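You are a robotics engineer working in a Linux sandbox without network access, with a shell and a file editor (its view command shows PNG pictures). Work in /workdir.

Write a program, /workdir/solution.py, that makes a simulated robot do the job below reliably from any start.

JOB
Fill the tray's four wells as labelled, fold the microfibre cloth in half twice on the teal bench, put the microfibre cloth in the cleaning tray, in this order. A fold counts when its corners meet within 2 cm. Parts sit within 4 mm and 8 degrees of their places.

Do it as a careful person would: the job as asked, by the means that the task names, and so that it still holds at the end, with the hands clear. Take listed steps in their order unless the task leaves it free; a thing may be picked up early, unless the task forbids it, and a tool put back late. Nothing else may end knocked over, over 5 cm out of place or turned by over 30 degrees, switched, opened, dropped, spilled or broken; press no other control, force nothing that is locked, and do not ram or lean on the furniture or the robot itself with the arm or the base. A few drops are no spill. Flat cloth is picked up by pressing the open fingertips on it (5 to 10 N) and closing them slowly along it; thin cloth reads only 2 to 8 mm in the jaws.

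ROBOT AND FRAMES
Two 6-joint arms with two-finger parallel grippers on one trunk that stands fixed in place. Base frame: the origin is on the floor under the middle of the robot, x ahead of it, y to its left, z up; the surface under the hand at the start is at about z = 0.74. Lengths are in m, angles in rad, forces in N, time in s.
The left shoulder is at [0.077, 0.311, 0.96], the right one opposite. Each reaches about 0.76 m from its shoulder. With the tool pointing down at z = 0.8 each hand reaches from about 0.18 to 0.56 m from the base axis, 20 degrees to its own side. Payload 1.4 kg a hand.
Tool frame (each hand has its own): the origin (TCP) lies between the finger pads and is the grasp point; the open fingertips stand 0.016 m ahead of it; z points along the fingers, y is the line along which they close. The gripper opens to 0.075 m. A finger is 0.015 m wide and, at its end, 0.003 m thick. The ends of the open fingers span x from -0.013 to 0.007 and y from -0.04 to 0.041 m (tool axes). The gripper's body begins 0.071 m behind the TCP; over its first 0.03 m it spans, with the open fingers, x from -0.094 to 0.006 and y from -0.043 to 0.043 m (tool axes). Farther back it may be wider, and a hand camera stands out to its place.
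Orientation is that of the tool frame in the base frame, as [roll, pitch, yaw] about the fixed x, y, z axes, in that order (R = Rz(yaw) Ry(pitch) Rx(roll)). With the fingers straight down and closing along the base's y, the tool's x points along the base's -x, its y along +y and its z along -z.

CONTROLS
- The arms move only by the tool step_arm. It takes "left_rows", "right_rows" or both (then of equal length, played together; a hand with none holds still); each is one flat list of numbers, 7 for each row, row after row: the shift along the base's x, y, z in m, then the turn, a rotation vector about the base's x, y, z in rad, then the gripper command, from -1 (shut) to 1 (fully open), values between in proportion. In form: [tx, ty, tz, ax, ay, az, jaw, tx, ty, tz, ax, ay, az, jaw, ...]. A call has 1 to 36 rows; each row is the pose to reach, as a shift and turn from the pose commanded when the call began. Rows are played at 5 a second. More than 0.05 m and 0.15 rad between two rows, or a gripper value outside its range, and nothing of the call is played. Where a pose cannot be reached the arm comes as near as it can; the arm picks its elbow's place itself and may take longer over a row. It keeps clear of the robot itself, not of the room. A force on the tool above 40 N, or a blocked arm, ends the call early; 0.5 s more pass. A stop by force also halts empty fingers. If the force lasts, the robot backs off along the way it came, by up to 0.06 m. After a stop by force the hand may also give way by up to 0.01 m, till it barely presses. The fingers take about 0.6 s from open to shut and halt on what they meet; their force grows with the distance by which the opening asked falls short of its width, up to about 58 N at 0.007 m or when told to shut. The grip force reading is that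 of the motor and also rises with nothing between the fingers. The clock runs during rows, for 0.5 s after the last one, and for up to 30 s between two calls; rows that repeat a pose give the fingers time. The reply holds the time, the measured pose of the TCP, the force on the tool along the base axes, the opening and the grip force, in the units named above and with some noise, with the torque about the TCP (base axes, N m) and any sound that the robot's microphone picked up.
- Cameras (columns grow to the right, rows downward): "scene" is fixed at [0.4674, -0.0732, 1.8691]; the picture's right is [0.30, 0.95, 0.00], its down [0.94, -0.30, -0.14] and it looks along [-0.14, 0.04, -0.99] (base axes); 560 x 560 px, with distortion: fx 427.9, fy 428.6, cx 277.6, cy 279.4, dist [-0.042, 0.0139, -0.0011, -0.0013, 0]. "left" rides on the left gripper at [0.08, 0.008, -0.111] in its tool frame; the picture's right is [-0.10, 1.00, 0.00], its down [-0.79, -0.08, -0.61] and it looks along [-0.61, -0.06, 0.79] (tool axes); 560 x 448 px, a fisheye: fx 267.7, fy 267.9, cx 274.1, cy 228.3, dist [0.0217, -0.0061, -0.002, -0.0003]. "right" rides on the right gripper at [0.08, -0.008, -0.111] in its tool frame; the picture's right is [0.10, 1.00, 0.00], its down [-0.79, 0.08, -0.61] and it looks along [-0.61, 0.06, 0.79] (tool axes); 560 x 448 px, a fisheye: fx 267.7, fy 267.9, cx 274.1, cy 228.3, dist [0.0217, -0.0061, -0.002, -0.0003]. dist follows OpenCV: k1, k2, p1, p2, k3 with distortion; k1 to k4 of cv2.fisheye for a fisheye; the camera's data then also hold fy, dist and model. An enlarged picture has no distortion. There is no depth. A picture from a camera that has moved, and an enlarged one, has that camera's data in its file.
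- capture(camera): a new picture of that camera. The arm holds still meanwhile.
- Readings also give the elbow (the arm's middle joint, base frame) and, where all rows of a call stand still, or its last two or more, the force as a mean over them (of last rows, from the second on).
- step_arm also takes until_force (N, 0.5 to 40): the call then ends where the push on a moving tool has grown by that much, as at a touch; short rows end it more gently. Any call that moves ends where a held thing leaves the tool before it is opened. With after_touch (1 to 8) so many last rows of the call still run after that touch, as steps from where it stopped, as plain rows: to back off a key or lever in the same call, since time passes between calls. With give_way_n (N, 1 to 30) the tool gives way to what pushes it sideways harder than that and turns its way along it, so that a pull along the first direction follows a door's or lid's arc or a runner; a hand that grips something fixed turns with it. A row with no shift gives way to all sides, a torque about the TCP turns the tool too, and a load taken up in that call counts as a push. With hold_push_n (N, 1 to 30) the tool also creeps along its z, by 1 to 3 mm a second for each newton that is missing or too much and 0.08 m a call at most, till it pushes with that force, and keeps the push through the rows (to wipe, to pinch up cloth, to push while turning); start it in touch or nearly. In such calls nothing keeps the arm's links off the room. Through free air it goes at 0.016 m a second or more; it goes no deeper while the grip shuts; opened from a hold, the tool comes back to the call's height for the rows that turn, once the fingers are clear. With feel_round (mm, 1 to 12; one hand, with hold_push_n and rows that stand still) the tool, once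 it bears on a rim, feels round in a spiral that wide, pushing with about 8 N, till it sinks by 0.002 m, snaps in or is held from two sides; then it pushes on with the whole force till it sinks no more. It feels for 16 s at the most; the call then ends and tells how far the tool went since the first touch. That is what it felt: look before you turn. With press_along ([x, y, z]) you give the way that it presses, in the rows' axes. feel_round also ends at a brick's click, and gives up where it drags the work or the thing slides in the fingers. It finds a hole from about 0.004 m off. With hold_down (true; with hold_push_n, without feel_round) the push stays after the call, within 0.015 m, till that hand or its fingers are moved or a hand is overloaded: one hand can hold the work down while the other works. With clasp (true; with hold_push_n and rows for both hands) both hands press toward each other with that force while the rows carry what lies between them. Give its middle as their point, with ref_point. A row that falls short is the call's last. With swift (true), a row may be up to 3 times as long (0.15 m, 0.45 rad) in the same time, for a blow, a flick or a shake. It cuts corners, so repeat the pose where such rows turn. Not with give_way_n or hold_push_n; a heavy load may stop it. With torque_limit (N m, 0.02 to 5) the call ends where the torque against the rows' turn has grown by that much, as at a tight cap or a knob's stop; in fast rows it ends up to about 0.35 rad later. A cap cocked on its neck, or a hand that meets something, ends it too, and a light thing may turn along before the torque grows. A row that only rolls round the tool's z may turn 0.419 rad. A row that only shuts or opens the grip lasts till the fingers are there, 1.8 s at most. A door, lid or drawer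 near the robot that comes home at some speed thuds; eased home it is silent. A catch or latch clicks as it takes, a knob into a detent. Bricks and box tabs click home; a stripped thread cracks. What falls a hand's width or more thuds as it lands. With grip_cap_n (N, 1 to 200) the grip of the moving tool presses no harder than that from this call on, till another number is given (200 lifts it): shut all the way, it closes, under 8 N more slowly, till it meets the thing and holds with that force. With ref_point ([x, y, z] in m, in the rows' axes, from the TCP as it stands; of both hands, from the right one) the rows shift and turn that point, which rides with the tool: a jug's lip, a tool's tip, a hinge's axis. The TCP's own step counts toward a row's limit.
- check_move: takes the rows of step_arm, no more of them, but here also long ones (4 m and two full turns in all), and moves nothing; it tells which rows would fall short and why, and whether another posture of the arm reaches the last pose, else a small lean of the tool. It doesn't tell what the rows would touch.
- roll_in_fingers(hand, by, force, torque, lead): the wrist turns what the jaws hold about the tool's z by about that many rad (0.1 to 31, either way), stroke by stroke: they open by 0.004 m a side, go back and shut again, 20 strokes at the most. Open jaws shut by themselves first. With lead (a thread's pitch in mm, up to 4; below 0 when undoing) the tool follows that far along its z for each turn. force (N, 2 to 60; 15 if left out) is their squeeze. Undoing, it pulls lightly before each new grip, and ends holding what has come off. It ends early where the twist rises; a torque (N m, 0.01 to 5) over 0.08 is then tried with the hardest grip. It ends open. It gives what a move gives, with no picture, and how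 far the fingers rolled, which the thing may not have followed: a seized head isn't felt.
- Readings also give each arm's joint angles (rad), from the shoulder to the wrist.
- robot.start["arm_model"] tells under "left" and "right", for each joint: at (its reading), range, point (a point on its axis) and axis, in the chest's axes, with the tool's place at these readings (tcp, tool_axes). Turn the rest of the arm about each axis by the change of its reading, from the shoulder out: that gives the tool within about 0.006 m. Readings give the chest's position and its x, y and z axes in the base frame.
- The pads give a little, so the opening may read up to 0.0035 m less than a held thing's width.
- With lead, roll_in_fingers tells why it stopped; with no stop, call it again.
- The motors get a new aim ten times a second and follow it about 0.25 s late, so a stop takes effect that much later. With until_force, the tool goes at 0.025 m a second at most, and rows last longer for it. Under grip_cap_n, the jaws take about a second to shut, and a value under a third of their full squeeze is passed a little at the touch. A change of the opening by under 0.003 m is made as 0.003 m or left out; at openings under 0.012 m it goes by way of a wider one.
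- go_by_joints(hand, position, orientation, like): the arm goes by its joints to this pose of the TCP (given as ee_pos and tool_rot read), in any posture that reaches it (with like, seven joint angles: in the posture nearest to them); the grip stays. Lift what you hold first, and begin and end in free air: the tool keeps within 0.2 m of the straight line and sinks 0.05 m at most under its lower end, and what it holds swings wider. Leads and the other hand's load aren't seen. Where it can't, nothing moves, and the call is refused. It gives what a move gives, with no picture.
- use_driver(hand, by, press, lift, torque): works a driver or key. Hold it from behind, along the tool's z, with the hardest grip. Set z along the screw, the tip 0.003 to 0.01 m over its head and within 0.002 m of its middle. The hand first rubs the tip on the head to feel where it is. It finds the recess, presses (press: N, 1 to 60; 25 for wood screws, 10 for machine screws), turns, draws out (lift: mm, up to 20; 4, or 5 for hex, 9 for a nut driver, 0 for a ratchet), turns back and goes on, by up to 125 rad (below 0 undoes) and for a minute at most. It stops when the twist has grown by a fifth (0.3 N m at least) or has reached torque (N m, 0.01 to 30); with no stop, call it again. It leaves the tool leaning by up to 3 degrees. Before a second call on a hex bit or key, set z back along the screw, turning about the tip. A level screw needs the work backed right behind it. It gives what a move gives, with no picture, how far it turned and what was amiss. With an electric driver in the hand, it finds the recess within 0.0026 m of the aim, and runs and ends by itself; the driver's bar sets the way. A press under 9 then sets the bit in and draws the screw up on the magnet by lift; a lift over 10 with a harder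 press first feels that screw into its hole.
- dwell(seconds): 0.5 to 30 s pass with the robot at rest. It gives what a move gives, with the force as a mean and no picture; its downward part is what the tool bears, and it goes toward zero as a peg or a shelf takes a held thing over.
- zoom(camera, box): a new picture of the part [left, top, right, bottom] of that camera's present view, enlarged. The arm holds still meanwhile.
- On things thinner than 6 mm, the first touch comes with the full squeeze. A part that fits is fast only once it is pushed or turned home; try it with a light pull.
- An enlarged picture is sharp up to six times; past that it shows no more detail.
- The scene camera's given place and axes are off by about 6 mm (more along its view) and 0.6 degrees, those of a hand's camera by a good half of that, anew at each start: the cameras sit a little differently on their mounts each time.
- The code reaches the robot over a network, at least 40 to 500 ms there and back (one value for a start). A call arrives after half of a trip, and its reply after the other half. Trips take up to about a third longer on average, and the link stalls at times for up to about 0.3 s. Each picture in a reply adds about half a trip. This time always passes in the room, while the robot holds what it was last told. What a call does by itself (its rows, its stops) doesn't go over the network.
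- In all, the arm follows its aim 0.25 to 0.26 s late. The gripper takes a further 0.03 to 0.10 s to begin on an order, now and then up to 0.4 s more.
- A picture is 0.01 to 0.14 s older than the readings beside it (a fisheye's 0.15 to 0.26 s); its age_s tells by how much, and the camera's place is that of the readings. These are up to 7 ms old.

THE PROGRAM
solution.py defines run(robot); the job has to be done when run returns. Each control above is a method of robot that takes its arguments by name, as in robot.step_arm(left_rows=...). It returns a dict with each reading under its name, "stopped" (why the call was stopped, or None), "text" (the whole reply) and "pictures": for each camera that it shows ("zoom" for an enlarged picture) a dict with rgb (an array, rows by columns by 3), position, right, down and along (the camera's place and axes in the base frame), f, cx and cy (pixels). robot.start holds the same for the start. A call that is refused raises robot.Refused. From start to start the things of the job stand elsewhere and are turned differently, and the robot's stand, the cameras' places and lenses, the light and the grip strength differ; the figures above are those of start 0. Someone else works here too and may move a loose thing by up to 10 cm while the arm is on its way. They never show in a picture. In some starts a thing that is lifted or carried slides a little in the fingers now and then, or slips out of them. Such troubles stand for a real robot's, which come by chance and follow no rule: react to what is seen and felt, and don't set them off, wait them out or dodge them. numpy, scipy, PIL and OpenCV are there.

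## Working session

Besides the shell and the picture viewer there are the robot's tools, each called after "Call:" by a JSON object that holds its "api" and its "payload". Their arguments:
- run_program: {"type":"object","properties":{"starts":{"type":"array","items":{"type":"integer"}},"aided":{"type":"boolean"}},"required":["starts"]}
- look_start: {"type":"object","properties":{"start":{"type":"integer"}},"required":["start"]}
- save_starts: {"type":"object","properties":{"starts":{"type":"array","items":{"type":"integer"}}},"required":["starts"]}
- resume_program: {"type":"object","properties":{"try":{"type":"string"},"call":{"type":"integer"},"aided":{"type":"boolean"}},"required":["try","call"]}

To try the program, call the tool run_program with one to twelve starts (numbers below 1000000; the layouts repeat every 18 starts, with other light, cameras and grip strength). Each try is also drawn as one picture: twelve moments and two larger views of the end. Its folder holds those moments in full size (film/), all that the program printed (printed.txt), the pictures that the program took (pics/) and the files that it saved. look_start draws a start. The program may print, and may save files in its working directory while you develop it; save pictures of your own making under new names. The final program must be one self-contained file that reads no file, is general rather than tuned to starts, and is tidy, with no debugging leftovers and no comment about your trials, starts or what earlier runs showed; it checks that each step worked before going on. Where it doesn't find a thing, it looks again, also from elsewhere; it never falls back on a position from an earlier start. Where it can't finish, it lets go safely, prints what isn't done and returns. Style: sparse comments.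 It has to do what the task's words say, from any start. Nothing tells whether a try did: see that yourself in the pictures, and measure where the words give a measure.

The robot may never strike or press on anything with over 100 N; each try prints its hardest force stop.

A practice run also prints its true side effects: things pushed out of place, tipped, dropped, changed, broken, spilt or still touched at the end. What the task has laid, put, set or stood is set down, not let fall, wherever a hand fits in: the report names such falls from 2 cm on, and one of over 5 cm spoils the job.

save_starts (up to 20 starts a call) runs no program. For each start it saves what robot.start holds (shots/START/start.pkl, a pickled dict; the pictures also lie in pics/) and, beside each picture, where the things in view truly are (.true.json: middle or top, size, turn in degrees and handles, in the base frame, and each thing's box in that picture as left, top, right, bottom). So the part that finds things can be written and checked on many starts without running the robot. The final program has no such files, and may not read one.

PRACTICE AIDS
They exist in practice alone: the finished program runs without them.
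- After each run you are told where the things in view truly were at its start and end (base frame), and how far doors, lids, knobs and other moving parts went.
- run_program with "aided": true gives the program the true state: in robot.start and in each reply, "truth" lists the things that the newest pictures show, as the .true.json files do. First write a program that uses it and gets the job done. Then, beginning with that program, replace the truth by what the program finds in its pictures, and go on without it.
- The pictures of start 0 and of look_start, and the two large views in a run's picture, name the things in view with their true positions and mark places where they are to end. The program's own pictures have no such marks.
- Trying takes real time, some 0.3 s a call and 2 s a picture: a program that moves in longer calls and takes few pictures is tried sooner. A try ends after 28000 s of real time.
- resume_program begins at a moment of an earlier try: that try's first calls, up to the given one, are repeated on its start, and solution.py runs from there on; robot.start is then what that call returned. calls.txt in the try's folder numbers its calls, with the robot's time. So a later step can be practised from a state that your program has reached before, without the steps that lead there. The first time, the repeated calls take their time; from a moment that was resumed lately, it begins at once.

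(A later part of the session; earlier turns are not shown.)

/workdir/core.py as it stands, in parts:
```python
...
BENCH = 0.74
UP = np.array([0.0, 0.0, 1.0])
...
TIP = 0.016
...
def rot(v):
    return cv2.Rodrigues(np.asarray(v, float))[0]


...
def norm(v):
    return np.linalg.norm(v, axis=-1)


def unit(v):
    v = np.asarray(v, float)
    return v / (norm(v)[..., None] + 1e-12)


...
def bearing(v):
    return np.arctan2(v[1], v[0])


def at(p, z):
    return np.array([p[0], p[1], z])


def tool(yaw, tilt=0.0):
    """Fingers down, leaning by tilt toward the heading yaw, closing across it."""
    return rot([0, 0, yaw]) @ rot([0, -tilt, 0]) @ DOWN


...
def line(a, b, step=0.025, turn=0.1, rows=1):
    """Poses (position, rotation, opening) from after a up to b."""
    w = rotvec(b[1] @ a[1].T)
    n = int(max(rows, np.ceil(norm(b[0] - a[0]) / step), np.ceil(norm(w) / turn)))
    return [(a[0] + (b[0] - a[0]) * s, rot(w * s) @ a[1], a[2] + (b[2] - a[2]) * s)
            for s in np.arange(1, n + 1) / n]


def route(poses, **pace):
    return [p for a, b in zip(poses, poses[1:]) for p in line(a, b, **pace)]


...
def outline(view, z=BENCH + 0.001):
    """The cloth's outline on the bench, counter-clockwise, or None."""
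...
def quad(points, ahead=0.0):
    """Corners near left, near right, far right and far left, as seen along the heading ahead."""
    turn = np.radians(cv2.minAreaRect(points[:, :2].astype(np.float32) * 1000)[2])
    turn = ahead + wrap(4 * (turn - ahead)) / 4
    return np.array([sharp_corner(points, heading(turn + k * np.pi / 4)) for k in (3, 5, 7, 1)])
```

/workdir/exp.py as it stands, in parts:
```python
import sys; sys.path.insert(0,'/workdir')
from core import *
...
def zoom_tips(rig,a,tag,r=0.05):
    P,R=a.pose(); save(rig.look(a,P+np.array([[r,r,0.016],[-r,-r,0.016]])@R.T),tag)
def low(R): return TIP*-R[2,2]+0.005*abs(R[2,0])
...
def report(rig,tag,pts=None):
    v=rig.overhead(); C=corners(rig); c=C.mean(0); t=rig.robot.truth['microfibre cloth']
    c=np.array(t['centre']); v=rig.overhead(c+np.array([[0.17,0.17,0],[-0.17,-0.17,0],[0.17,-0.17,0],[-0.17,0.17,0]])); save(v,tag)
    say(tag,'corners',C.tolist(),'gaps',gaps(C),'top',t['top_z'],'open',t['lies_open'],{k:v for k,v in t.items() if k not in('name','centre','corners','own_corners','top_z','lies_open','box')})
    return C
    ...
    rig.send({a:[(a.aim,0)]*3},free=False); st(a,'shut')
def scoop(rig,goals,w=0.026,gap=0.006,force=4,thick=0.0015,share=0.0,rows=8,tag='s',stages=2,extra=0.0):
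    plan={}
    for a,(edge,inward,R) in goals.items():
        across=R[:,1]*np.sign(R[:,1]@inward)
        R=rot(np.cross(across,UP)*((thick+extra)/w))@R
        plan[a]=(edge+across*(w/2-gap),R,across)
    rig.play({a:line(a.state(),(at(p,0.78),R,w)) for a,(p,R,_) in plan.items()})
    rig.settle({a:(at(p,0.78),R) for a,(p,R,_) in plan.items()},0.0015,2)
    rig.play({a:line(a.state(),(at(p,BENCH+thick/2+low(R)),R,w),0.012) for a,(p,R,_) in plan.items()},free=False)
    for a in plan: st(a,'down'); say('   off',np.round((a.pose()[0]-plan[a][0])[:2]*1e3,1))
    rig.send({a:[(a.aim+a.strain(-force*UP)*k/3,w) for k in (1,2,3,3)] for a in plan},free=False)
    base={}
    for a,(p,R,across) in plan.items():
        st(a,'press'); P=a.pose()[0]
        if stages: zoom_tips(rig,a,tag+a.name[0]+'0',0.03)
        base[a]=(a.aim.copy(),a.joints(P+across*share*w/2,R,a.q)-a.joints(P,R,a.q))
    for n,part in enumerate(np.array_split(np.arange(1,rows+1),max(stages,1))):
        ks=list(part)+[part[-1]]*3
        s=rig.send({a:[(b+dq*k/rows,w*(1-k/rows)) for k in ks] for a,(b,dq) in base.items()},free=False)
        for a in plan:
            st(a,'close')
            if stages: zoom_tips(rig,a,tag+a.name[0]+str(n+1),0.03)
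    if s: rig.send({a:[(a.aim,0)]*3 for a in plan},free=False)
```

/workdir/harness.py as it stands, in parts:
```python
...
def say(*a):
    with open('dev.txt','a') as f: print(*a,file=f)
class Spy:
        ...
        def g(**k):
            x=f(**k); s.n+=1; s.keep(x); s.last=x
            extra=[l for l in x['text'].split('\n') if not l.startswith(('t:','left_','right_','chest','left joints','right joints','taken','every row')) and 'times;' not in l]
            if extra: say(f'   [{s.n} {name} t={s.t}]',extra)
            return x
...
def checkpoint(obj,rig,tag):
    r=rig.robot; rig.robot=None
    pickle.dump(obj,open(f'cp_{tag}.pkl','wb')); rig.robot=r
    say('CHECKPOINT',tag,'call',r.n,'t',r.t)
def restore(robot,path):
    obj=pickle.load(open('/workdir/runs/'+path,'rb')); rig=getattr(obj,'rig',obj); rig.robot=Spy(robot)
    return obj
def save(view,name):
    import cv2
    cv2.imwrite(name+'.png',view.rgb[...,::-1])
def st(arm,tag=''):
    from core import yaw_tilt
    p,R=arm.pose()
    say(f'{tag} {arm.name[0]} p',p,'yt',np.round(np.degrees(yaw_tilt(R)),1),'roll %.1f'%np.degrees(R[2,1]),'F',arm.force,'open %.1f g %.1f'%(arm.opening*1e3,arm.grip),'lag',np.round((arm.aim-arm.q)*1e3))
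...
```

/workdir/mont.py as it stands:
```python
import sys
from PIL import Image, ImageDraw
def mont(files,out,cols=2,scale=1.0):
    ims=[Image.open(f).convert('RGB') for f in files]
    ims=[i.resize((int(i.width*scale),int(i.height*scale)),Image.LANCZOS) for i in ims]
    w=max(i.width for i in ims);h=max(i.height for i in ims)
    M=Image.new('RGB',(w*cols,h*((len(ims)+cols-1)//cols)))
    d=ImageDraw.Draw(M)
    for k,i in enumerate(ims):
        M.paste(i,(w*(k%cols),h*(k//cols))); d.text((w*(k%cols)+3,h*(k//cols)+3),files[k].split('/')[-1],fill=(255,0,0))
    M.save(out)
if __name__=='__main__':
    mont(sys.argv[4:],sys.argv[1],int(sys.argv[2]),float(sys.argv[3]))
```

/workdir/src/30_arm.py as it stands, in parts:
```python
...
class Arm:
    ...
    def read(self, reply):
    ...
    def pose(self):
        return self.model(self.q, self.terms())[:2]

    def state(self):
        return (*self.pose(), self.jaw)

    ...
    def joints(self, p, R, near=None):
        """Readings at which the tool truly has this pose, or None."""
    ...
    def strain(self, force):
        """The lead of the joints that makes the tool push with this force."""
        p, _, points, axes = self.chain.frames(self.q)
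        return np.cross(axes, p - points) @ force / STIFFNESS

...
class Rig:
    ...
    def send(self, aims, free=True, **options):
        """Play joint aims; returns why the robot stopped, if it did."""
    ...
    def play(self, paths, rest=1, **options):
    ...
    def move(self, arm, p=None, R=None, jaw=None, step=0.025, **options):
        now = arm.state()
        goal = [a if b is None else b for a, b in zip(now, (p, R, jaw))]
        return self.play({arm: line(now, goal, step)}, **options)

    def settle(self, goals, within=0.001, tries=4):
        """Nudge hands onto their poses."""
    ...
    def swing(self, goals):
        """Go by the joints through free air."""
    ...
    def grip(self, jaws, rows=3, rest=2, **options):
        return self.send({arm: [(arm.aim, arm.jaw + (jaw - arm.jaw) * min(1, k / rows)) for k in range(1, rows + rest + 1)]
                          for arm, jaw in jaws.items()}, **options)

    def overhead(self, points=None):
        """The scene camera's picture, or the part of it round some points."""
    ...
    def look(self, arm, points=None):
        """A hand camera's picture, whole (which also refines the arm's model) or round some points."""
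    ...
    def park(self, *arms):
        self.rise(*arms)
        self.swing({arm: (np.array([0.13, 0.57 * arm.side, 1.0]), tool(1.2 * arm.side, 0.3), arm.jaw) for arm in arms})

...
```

View /tmp/m.png

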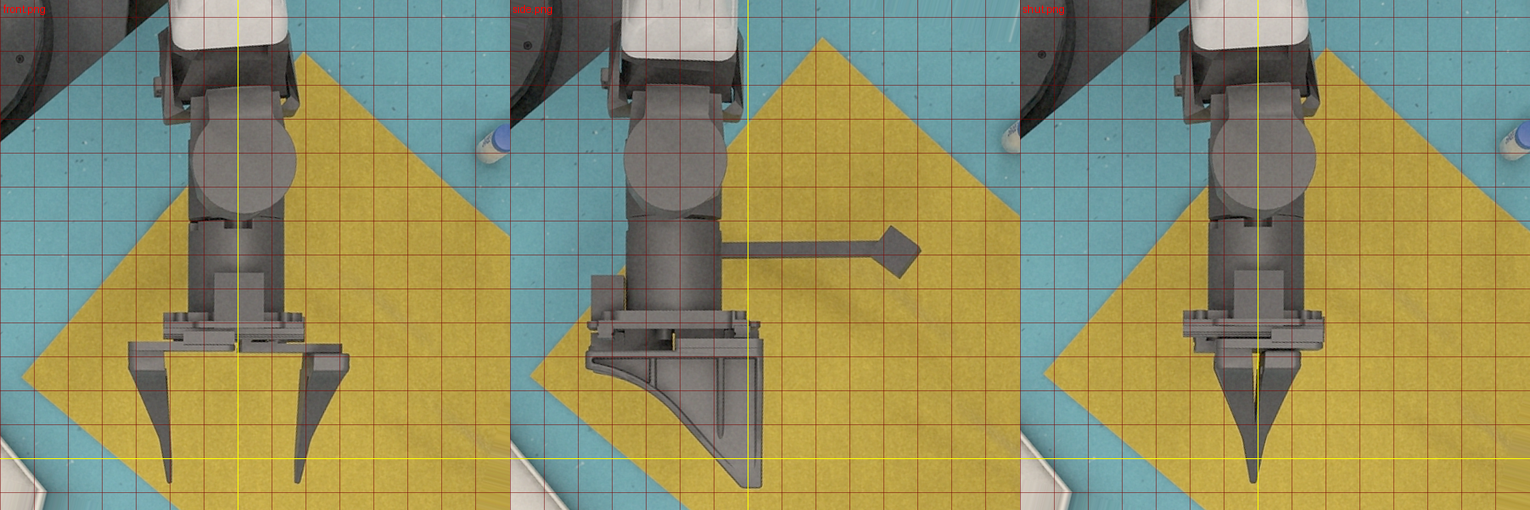

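```bash
cd /workdir && python3 - <<'E'
s=open('exp.py').read()
a=s.index("def scoop(")
s=s[:a]+'''def low(R): return max(0.0155*-R[2,2]-x*R[2,0] for x in (-0.004,0.007))
def scoop(rig,goals,w=0.042,gap=0.005,force=6,thick=0.0013,share=0.0,rows=8,tag='s',stages=1,extra=0.0,pics=True):
    plan={}
    for a,(edge,inward,R) in goals.items():
        across=R[:,1]*np.sign(R[:,1]@inward)
        R=rot(np.cross(across,UP)*((thick+extra)/w))@R
        plan[a]=(edge+across*(w/2-gap)-at(R[:,2],0)*TIP,R,across)
    rig.play({a:line(a.state(),(at(p,0.775),R,w)) for a,(p,R,_) in plan.items()})
    rig.settle({a:(at(p,0.775),R) for a,(p,R,_) in plan.items()},0.0015,2)
    rig.play({a:line(a.state(),(at(p,BENCH+thick/2+low(R)),R,w),0.012) for a,(p,R,_) in plan.items()},free=False)
    for a in plan: say('   off',np.round((a.pose()[0]-plan[a][0])[:2]*1e3,1))
    rig.send({a:[(a.aim+a.strain(-force*UP)*k/3,w) for k in (1,2,3,3)] for a in plan},free=False)
    base={}
    for a,(p,R,across) in plan.items():
        st(a,'press'); P=a.pose()[0]
        if pics: zoom_tips(rig,a,tag+a.name[0]+'0',0.04)
        base[a]=(a.aim.copy(),a.joints(P+across*share*w/2,R,a.q)-a.joints(P,R,a.q))
    for n,part in enumerate(np.array_split(np.arange(1,rows+1),stages)):
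        ks=list(part)+[part[-1]]*3
        s=rig.send({a:[(b+dq*k/rows,w*(1-k/rows)) for k in ks] for a,(b,dq) in base.items()},free=False)
        for _ in range(3):
            if not s: break
            k=part[-1]
            s=rig.send({a:[(b+dq*(1-a.opening/w),a.opening)]*2+[(b+dq*k/rows,w*(1-k/rows))]*4 for a,(b,dq) in base.items()},free=False)
        for a in plan:
            st(a,'close')
            if pics: zoom_tips(rig,a,tag+a.name[0]+str(n+1),0.04)
def sheet(rig,c=None,ahead=0):
    if c is None: c=outline(rig.overhead()).mean(0)
    v=rig.overhead(c+np.array([[0.2,0.2,0],[-0.2,-0.2,0],[0.2,-0.2,0],[-0.2,0.2,0]]))
    return quad(outline(v),ahead)
'''
open('exp.py','w').write(s)
E
cat > solution.py <<'E'
import sys; sys.path.insert(0,'/workdir')
from exp import *
def run(robot):
    rig=restore(robot,'014_start1/cp_cal.pkl')
    L,Rr=rig.arms
    nl,nr,fr,fl=sheet(rig)
    ey=unit(nl-nr); ex=np.cross(ey,UP); yaw=bearing(ex)
    G={L:(nl-0.018*ey,ex,tool(yaw-np.pi/2)),Rr:(nr+0.018*ey,ex,tool(yaw+np.pi/2))}
    rig.swing({a:(at(g[0],0.89),g[2],0.042) for a,g in G.items()})
    scoop(rig,G)
    d=norm(L.pose()[0]-Rr.pose()[0])
    def go(pts,step=0.02,yc=0.035,**k):
        return rig.play({a:route([a.state()]+[(np.array([x,yc+a.side*d/2,z]),tool(-a.side*np.pi/2,0.1),0) for x,z in pts],step=step) for a in G},**k)
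    rig.play({a:line(a.state(),(at(a.pose()[0],0.79),a.pose()[1],0),0.012) for a in G})
    go([(0.27,0.88)]); C=report(rig,'a2')
    for a in G: st(a,'hang'); save(rig.look(a),'h'+a.name[0])
    checkpoint(rig,rig,'hang')
    xf=(C[2,0]+C[3,0])/2; yc=(C[2,1]+C[3,1])/2
    go([(xf-0.15,0.875),(xf-0.09,0.83),(xf-0.035,0.78),(xf-0.03,0.767)],0.012,yc); report(rig,'a3')
    for a in G: st(a,'laid'); zoom_tips(rig,a,'l'+a.name[0])
    rig.grip({a:0.02 for a in G})
    for a in G: zoom_tips(rig,a,'o'+a.name[0])
    rig.play({a:route([a.state(),(at(a.pose()[0],0.777)+[0.03,0,0],a.pose()[1],0.02),(at(a.pose()[0],0.82)+[0.02,0,0],a.pose()[1],0.02)],step=0.01) for a in G})
    for a in G: zoom_tips(rig,a,'r'+a.name[0],0.08)
    rig.park(*G); report(rig,'a4')
    checkpoint(rig,rig,'f1')
E

```

```text
(no output)
```

Call:
{"api": "resume_program", "payload": {"try": "014_start1", "call": 35, "aided": true}}

```text
start 1: the program ran to its end; ended at 136 s after 36 calls; force stops 0; side effects: none; picture: runs/016_start1/film.png
truly, at the start (base frame, m): air blower middle [0.397, 0.367, 0.792], turned -165.0 degrees; screen cleaner middle [0.509, 0.387, 0.794], turned -177.0 degrees; dust brush middle [0.598, 0.407, 0.781], turned 33.0 degrees; swab tube middle [0.481, 0.241, 0.779], turned -53.0 degrees; microfibre cloth middle [0.521, 0.056, 0.742], its own corners [[0.339, 0.185, 0.741], [0.389, -0.124, 0.741], [0.703, -0.069, 0.741], [0.652, 0.231, 0.741]], 99% lying open; teal bench top [0.598, -0.275, 0.74], turned -90.0 degrees; tray top [0.413, -0.265, 0.744], turned -90.0 degrees; cleaning tray middle [0.45, -0.265, 0.754], turned -90.0 degrees
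truly, at the end (base frame, m): air blower middle [0.397, 0.367, 0.792], turned -165.0 degrees; screen cleaner middle [0.509, 0.387, 0.794], turned -177.0 degrees; dust brush middle [0.598, 0.407, 0.781], turned 33.0 degrees; swab tube middle [0.481, 0.241, 0.779], turned -53.0 degrees; microfibre cloth middle [0.421, 0.048, 0.743], its own corners [[0.474, 0.209, 0.76], [0.504, -0.096, 0.757], [0.508, -0.105, 0.741], [0.477, 0.209, 0.741]], 50% lying open; teal bench top [0.598, -0.275, 0.74], turned -90.0 degrees; tray top [0.413, -0.265, 0.744], turned -90.0 degrees; bridge bar middle [0.314, -0.665, 0.745], turned -90.0 degrees; thumb nut middle [0.37, -0.665, 0.747], turned 0.0 degrees; white phone middle [0.383, -0.54, 0.745], turned -90.0 degrees; thumb nut middle [0.428, -0.665, 0.747], turned 0.0 degrees; pressure plate middle [0.383, -0.79, 0.748], turned -90.0 degrees
```

```bash
cd /workdir/runs/016* && cat dev.txt | cut -c1-230; tail -2 printed.txt; python3 ../../mont.py /tmp/m.png 4 0.55 sl?.png sr?.png $(ls ll.png ol.png lr.png or.png rl.png rr.png hl.png a2.png a3.png a4.png 2>/dev/null)
```

```text
   off [-2.4  0.3]
   off [-4.  -2.6]
press l p [0.3553 0.1699 0.7556] yt [-80.8  -0.5] roll 1.7 F [0.4 0.5 7.7] open 42.0 g 0.1 lag [  4.  42.  21. -30.  -4.  12.]
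press r p [ 0.3974 -0.1059  0.7566] yt [99.3 -0.3] roll -1.0 F [ 0.  -0.7 11.8] open 41.8 g 0.1 lag [  9.  58.  27. -39. -46. -14.]
close l p [0.361  0.1707 0.7559] yt [-80.5  -0.9] roll 3.4 F [-0.5  0.1  9.5] open 5.0 g 6.7 lag [  3.  41.  21. -11. -28.   8.]
close r p [ 0.4078 -0.1022  0.7569] yt [99.8 -0.3] roll -3.8 F [ 0.6 -0.6 11. ] open 2.2 g 52.5 lag [  8.  58.  26.   5. -68.  -6.]
a2 corners [[0.271, 0.186, 0.863], [0.268, -0.114, 0.861], [0.508, -0.105, 0.741], [0.477, 0.209, 0.741]] gaps [300 395 241 268 403 316] top 0.881 open 0.78 {}
hang l p [0.2706 0.1727 0.8808] yt [-89.7   5.9] roll 0.5 F [ 3.6 -2.  -0.2] open 2.2 g 53.0 lag [  8. -24.  19.  26. -22. -22.]
hang r p [ 0.2667 -0.1032  0.8795] yt [91.   5.4] roll 0.1 F [2.5 2.2 0.4] open 2.2 g 53.2 lag [  4. -29.  16.  19. -24.  21.]
CHECKPOINT hang call 20 t 97.2
a3 corners [[0.461, 0.203, 0.75], [0.465, -0.093, 0.754], [0.508, -0.105, 0.741], [0.477, 0.209, 0.741]] gaps [296 312  19  46 303 316] top 0.772 open 0.49 {}
laid l p [0.4625 0.1903 0.7676] yt [-90.2   5.7] roll -0.3 F [-3.9  0.9  1.8] open 2.2 g 52.7 lag [ -7.  20. -15. -27. -19. -17.]
laid r p [ 0.465  -0.0822  0.7723] yt [90.3  6.4] roll -0.6 F [-5.  -3.2  0.5] open 2.2 g 53.3 lag [ -7.  26. -15. -23. -18.  -9.]
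a4 corners [[0.474, 0.209, 0.76], [0.504, -0.096, 0.757], [0.508, -0.105, 0.741], [0.477, 0.209, 0.741]] gaps [306 316  19  19 307 316] top 0.76 open 0.5 {}
CHECKPOINT f1 call 36 t 134.2
```

View /tmp/m.png

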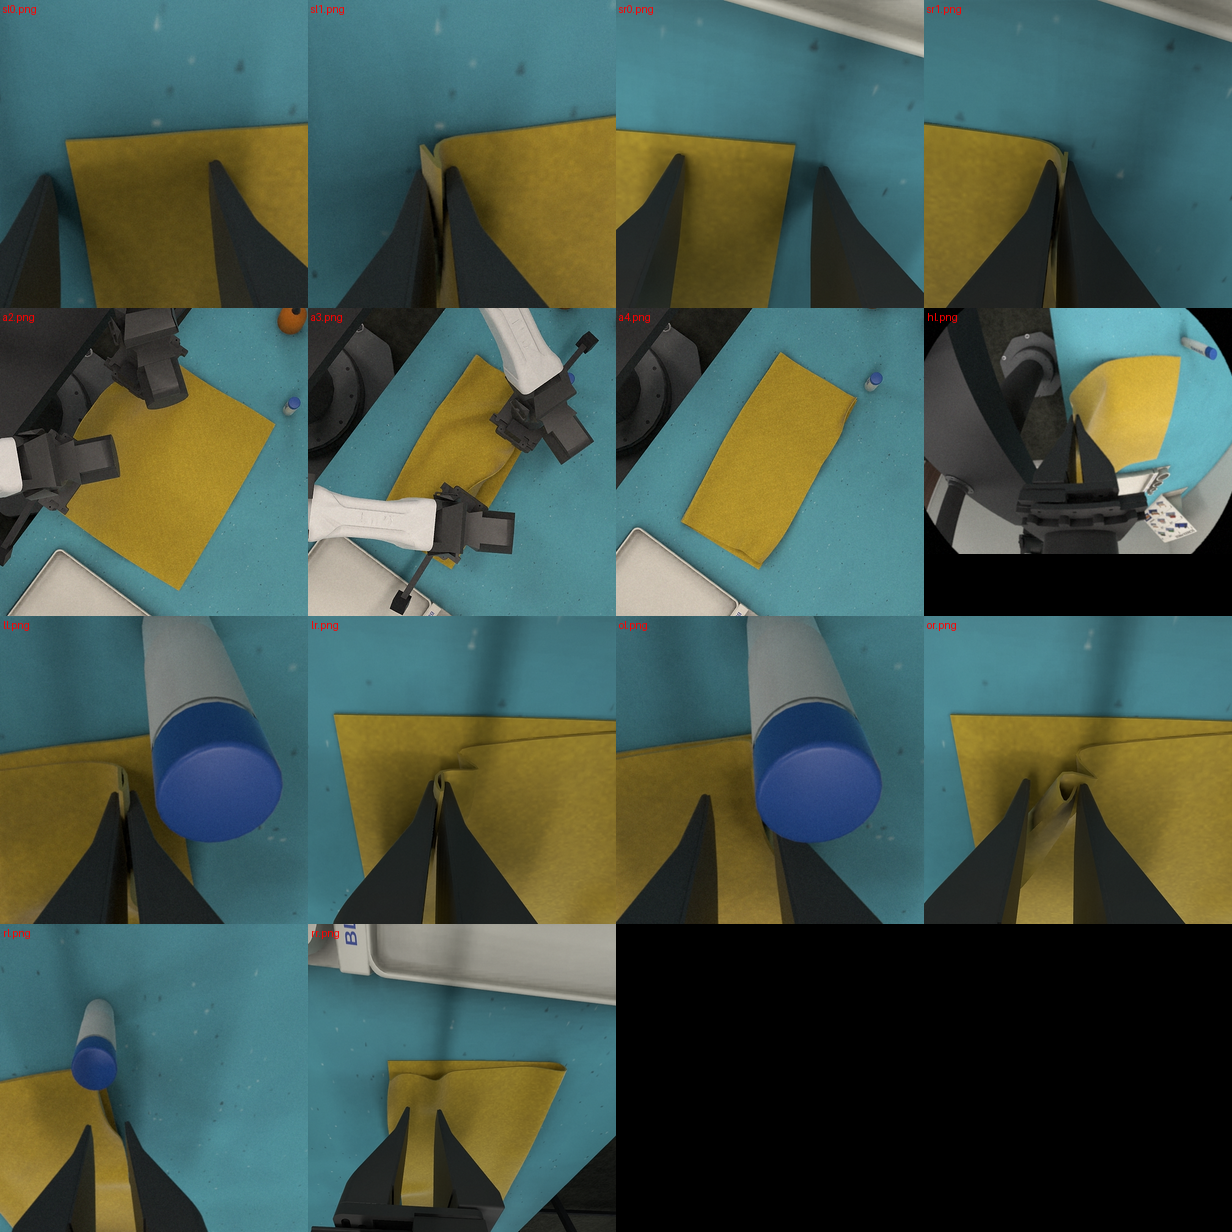

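```bash
cd /workdir && tail -1 runs/016_start1/calls.txt; cat >> exp.py <<'E'
def press(rig,a,p,R,force=5,w=0.0,top=0.743,hold=5):
    rig.move(a,at(p,0.79),R,w); rig.play({a:line(a.state(),(at(p,top+low(R)),R,w),0.012)},free=False)
    rig.send({a:[(a.aim+a.strain(-force*UP)*min(1,k/3),w) for k in range(1,3+hold)]},free=False); st(a,'press')
    rig.move(a,at(p,0.80),R,w)
E
cat > solution.py <<'E'
import sys; sys.path.insert(0,'/workdir')
from exp import *
def run(robot):
    rig=restore(robot,'016_start1/cp_f1.pkl')
    L,Rr=rig.arms
    report(rig,'a0'); robot.dwell(seconds=8); C=report(rig,'a1')
    rig.swing({Rr:(np.array([0.47,-0.1,0.87]),tool(0,0.2),0.0)})
    zoom_tips(rig,Rr,'z0',0.12)
    save(rig.look(Rr,C[1]+np.array([[0.05,0.05,0],[-0.05,-0.05,0]])),'z1')
    press(rig,Rr,C[1]+[-0.005,0.012,0],tool(0,0.05)); C=report(rig,'a2')
    save(rig.look(Rr,C[1]+np.array([[0.05,0.05,0],[-0.05,-0.05,0]])),'z2')
    ey=unit(C[3]-C[2]); ex=np.cross(ey,UP); yaw=bearing(ex)
    g=C[2]-0.07*ex
    scoop(rig,{Rr:(g,ey,tool(yaw))},w=0.046,thick=0.0026)
    P=Rr.pose()[0]; t=C[3]-0.07*ex-0.035*ey
    def go(pts,**k): rig.play({Rr:route([Rr.state()]+[(at(P+(t-P)*s,z),tool(yaw+0.3*s,0.35*s),0) for s,z in pts],step=0.012)},**k); st(Rr)
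    go([(0.05,0.80),(0.25,0.86)]); report(rig,'a3'); save(rig.look(Rr),'h1')
    go([(0.5,0.88),(0.7,0.86)]); report(rig,'a4'); save(rig.look(Rr),'h2')
    go([(0.9,0.81),(1.0,0.775)]); report(rig,'a5'); save(rig.look(Rr),'h3')
    rig.grip({Rr:0.025}); rig.move(Rr,Rr.pose()[0]+0.03*ey+0.01*UP,step=0.01); rig.move(Rr,Rr.pose()[0]+[-0.03,0,0.05]); save(rig.look(Rr),'h4')
    rig.park(Rr); report(rig,'a6')
E

```

```text
71 135.3 s zoom
```

Call:
{"api": "resume_program", "payload": {"try": "016_start1", "call": 71, "aided": true}}

```text
start 1: the program crashed; ended at 196 s after 31 calls; force stops 0; side effects: ct cloth is still touched; picture: runs/017_start1/film.png
truly, at the start (base frame, m): air blower middle [0.397, 0.367, 0.792], turned -165.0 degrees; screen cleaner middle [0.509, 0.387, 0.794], turned -177.0 degrees; dust brush middle [0.598, 0.407, 0.781], turned 33.0 degrees; swab tube middle [0.481, 0.241, 0.779], turned -53.0 degrees; microfibre cloth middle [0.521, 0.056, 0.742], its own corners [[0.339, 0.185, 0.741], [0.389, -0.124, 0.741], [0.703, -0.069, 0.741], [0.652, 0.231, 0.741]], 99% lying open; teal bench top [0.598, -0.275, 0.74], turned -90.0 degrees; tray top [0.413, -0.265, 0.744], turned -90.0 degrees; cleaning tray middle [0.45, -0.265, 0.754], turned -90.0 degrees
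truly, at the end (base frame, m): air blower middle [0.397, 0.367, 0.792], turned -165.0 degrees; screen cleaner middle [0.509, 0.387, 0.794], turned -177.0 degrees; dust brush middle [0.598, 0.407, 0.781], turned 33.0 degrees; swab tube middle [0.481, 0.241, 0.779], turned -53.0 degrees; microfibre cloth middle [0.422, 0.094, 0.777], its own corners [[0.475, 0.195, 0.76], [0.479, 0.105, 0.88], [0.46, 0.071, 0.867], [0.48, 0.195, 0.741]], 26% lying open; teal bench top [0.598, -0.275, 0.74], turned -90.0 degrees; tray top [0.413, -0.265, 0.744], turned -90.0 degrees; cleaning tray middle [0.45, -0.265, 0.754], turned -90.0 degrees
Traceback (most recent call last):
  File "solution.py", line 19, in run
    go([(0.9,0.81),(1.0,0.775)]); report(rig,'a5'); save(rig.look(Rr),'h3')
    ~~^^^^^^^^^^^^^^^^^^^^^^^^^^
  File "solution.py", line 16, in go
    def go(pts,**k): rig.play({Rr:route([Rr.state()]+[(at(P+(t-P)*s,z),tool(yaw+0.3*s,0.35*s),0) for s,z in pts],step=0.012)},**k); st(Rr)
                     ~~~~~~~~^^^^^^^^^^^^^^^^^^^^^^^^^^^^^^^^^^^^^^^^^^^^^^^^^^^^^^^^^^^^^^^^^^^^^^^^^^^^^^^^^^^^^^^^^^^^^^^^^^^^^
  File "/workdir/core.py", line 540, in play
    aims[arm] = arm.aims(path[:-1] + ease if far else path)
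                ~~~~~~~~^^^^^^^^^^^^^^^^^^^^^^^^^^^^^^^^^^^
  File "/workdir/core.py", line 433, in aims
    raise OutOfReach(f'the {self.name} hand cannot reach {np.round(p, 2)}')
core.OutOfReach: the right hand cannot reach [0.42 0.11 0.85]
```

```bash
cd /workdir/runs/017* && cat dev.txt | cut -c1-230; tail -2 printed.txt; python3 ../../mont.py /tmp/m.png 4 0.55 $(ls z1.png z2.png sr0.png sr1.png h?.png a3.png a4.png a5.png a6.png 2>/dev/null)
```

```text
a0 corners [[0.474, 0.209, 0.76], [0.504, -0.096, 0.757], [0.508, -0.105, 0.741], [0.477, 0.209, 0.741]] gaps [306 316  19  19 307 316] top 0.76 open 0.5 {}
a1 corners [[0.474, 0.209, 0.76], [0.504, -0.096, 0.757], [0.508, -0.105, 0.741], [0.477, 0.209, 0.741]] gaps [306 316  19  19 307 316] top 0.76 open 0.5 {}
press r p [ 0.494  -0.085   0.7589] yt [0.5 2. ] roll -0.5 F [ 3.6  1.3 11.1] open 0.0 g 40.9 lag [  7.  61.  28. -48.  25. -11.]
a2 corners [[0.474, 0.209, 0.76], [0.508, -0.096, 0.753], [0.508, -0.105, 0.741], [0.477, 0.209, 0.741]] gaps [307 316  19  15 307 316] top 0.76 open 0.5 {}
   off [3.9 0.6]
press r p [ 0.4393 -0.0961  0.7583] yt [5.7 0.8] roll 3.4 F [-0.6  0.5  8.6] open 46.9 g 0.1 lag [ -6.  52.  23. -28.  29. -13.]
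close r p [ 0.4383 -0.0933  0.7582] yt [5.8 0.5] roll 4.4 F [-0.1  1.  10.3] open 2.9 g 53.0 lag [ -6.  49.  25. -28.  48. -12.]
 r p [ 0.4325 -0.028   0.8634] yt [9.7 5.2] roll 0.2 F [-4.2 -3.8 -0.9] open 2.9 g 53.2 lag [  9.  13. -14.   9.  21.  12.]
a3 corners [[0.475, 0.195, 0.76], [0.491, -0.034, 0.864], [0.472, -0.051, 0.855], [0.479, 0.195, 0.741]] gaps [252 264  19  27 260 271] top 0.864 open 0.38 {}
 r p [0.4203 0.0912 0.868 ] yt [17.4 15. ] roll 0.6 F [-3.6 -4.8  0.3] open 2.9 g 53.0 lag [  8.  27. -15.  13.  20.   7.]
a4 corners [[0.475, 0.195, 0.76], [0.479, 0.105, 0.88], [0.46, 0.071, 0.867], [0.48, 0.195, 0.741]] gaps [150 164  20  41 166 178] top 0.88 open 0.26 {}
    raise OutOfReach(f'the {self.name} hand cannot reach {np.round(p, 2)}')
core.OutOfReach: the right hand cannot reach [0.42 0.11 0.85]
```

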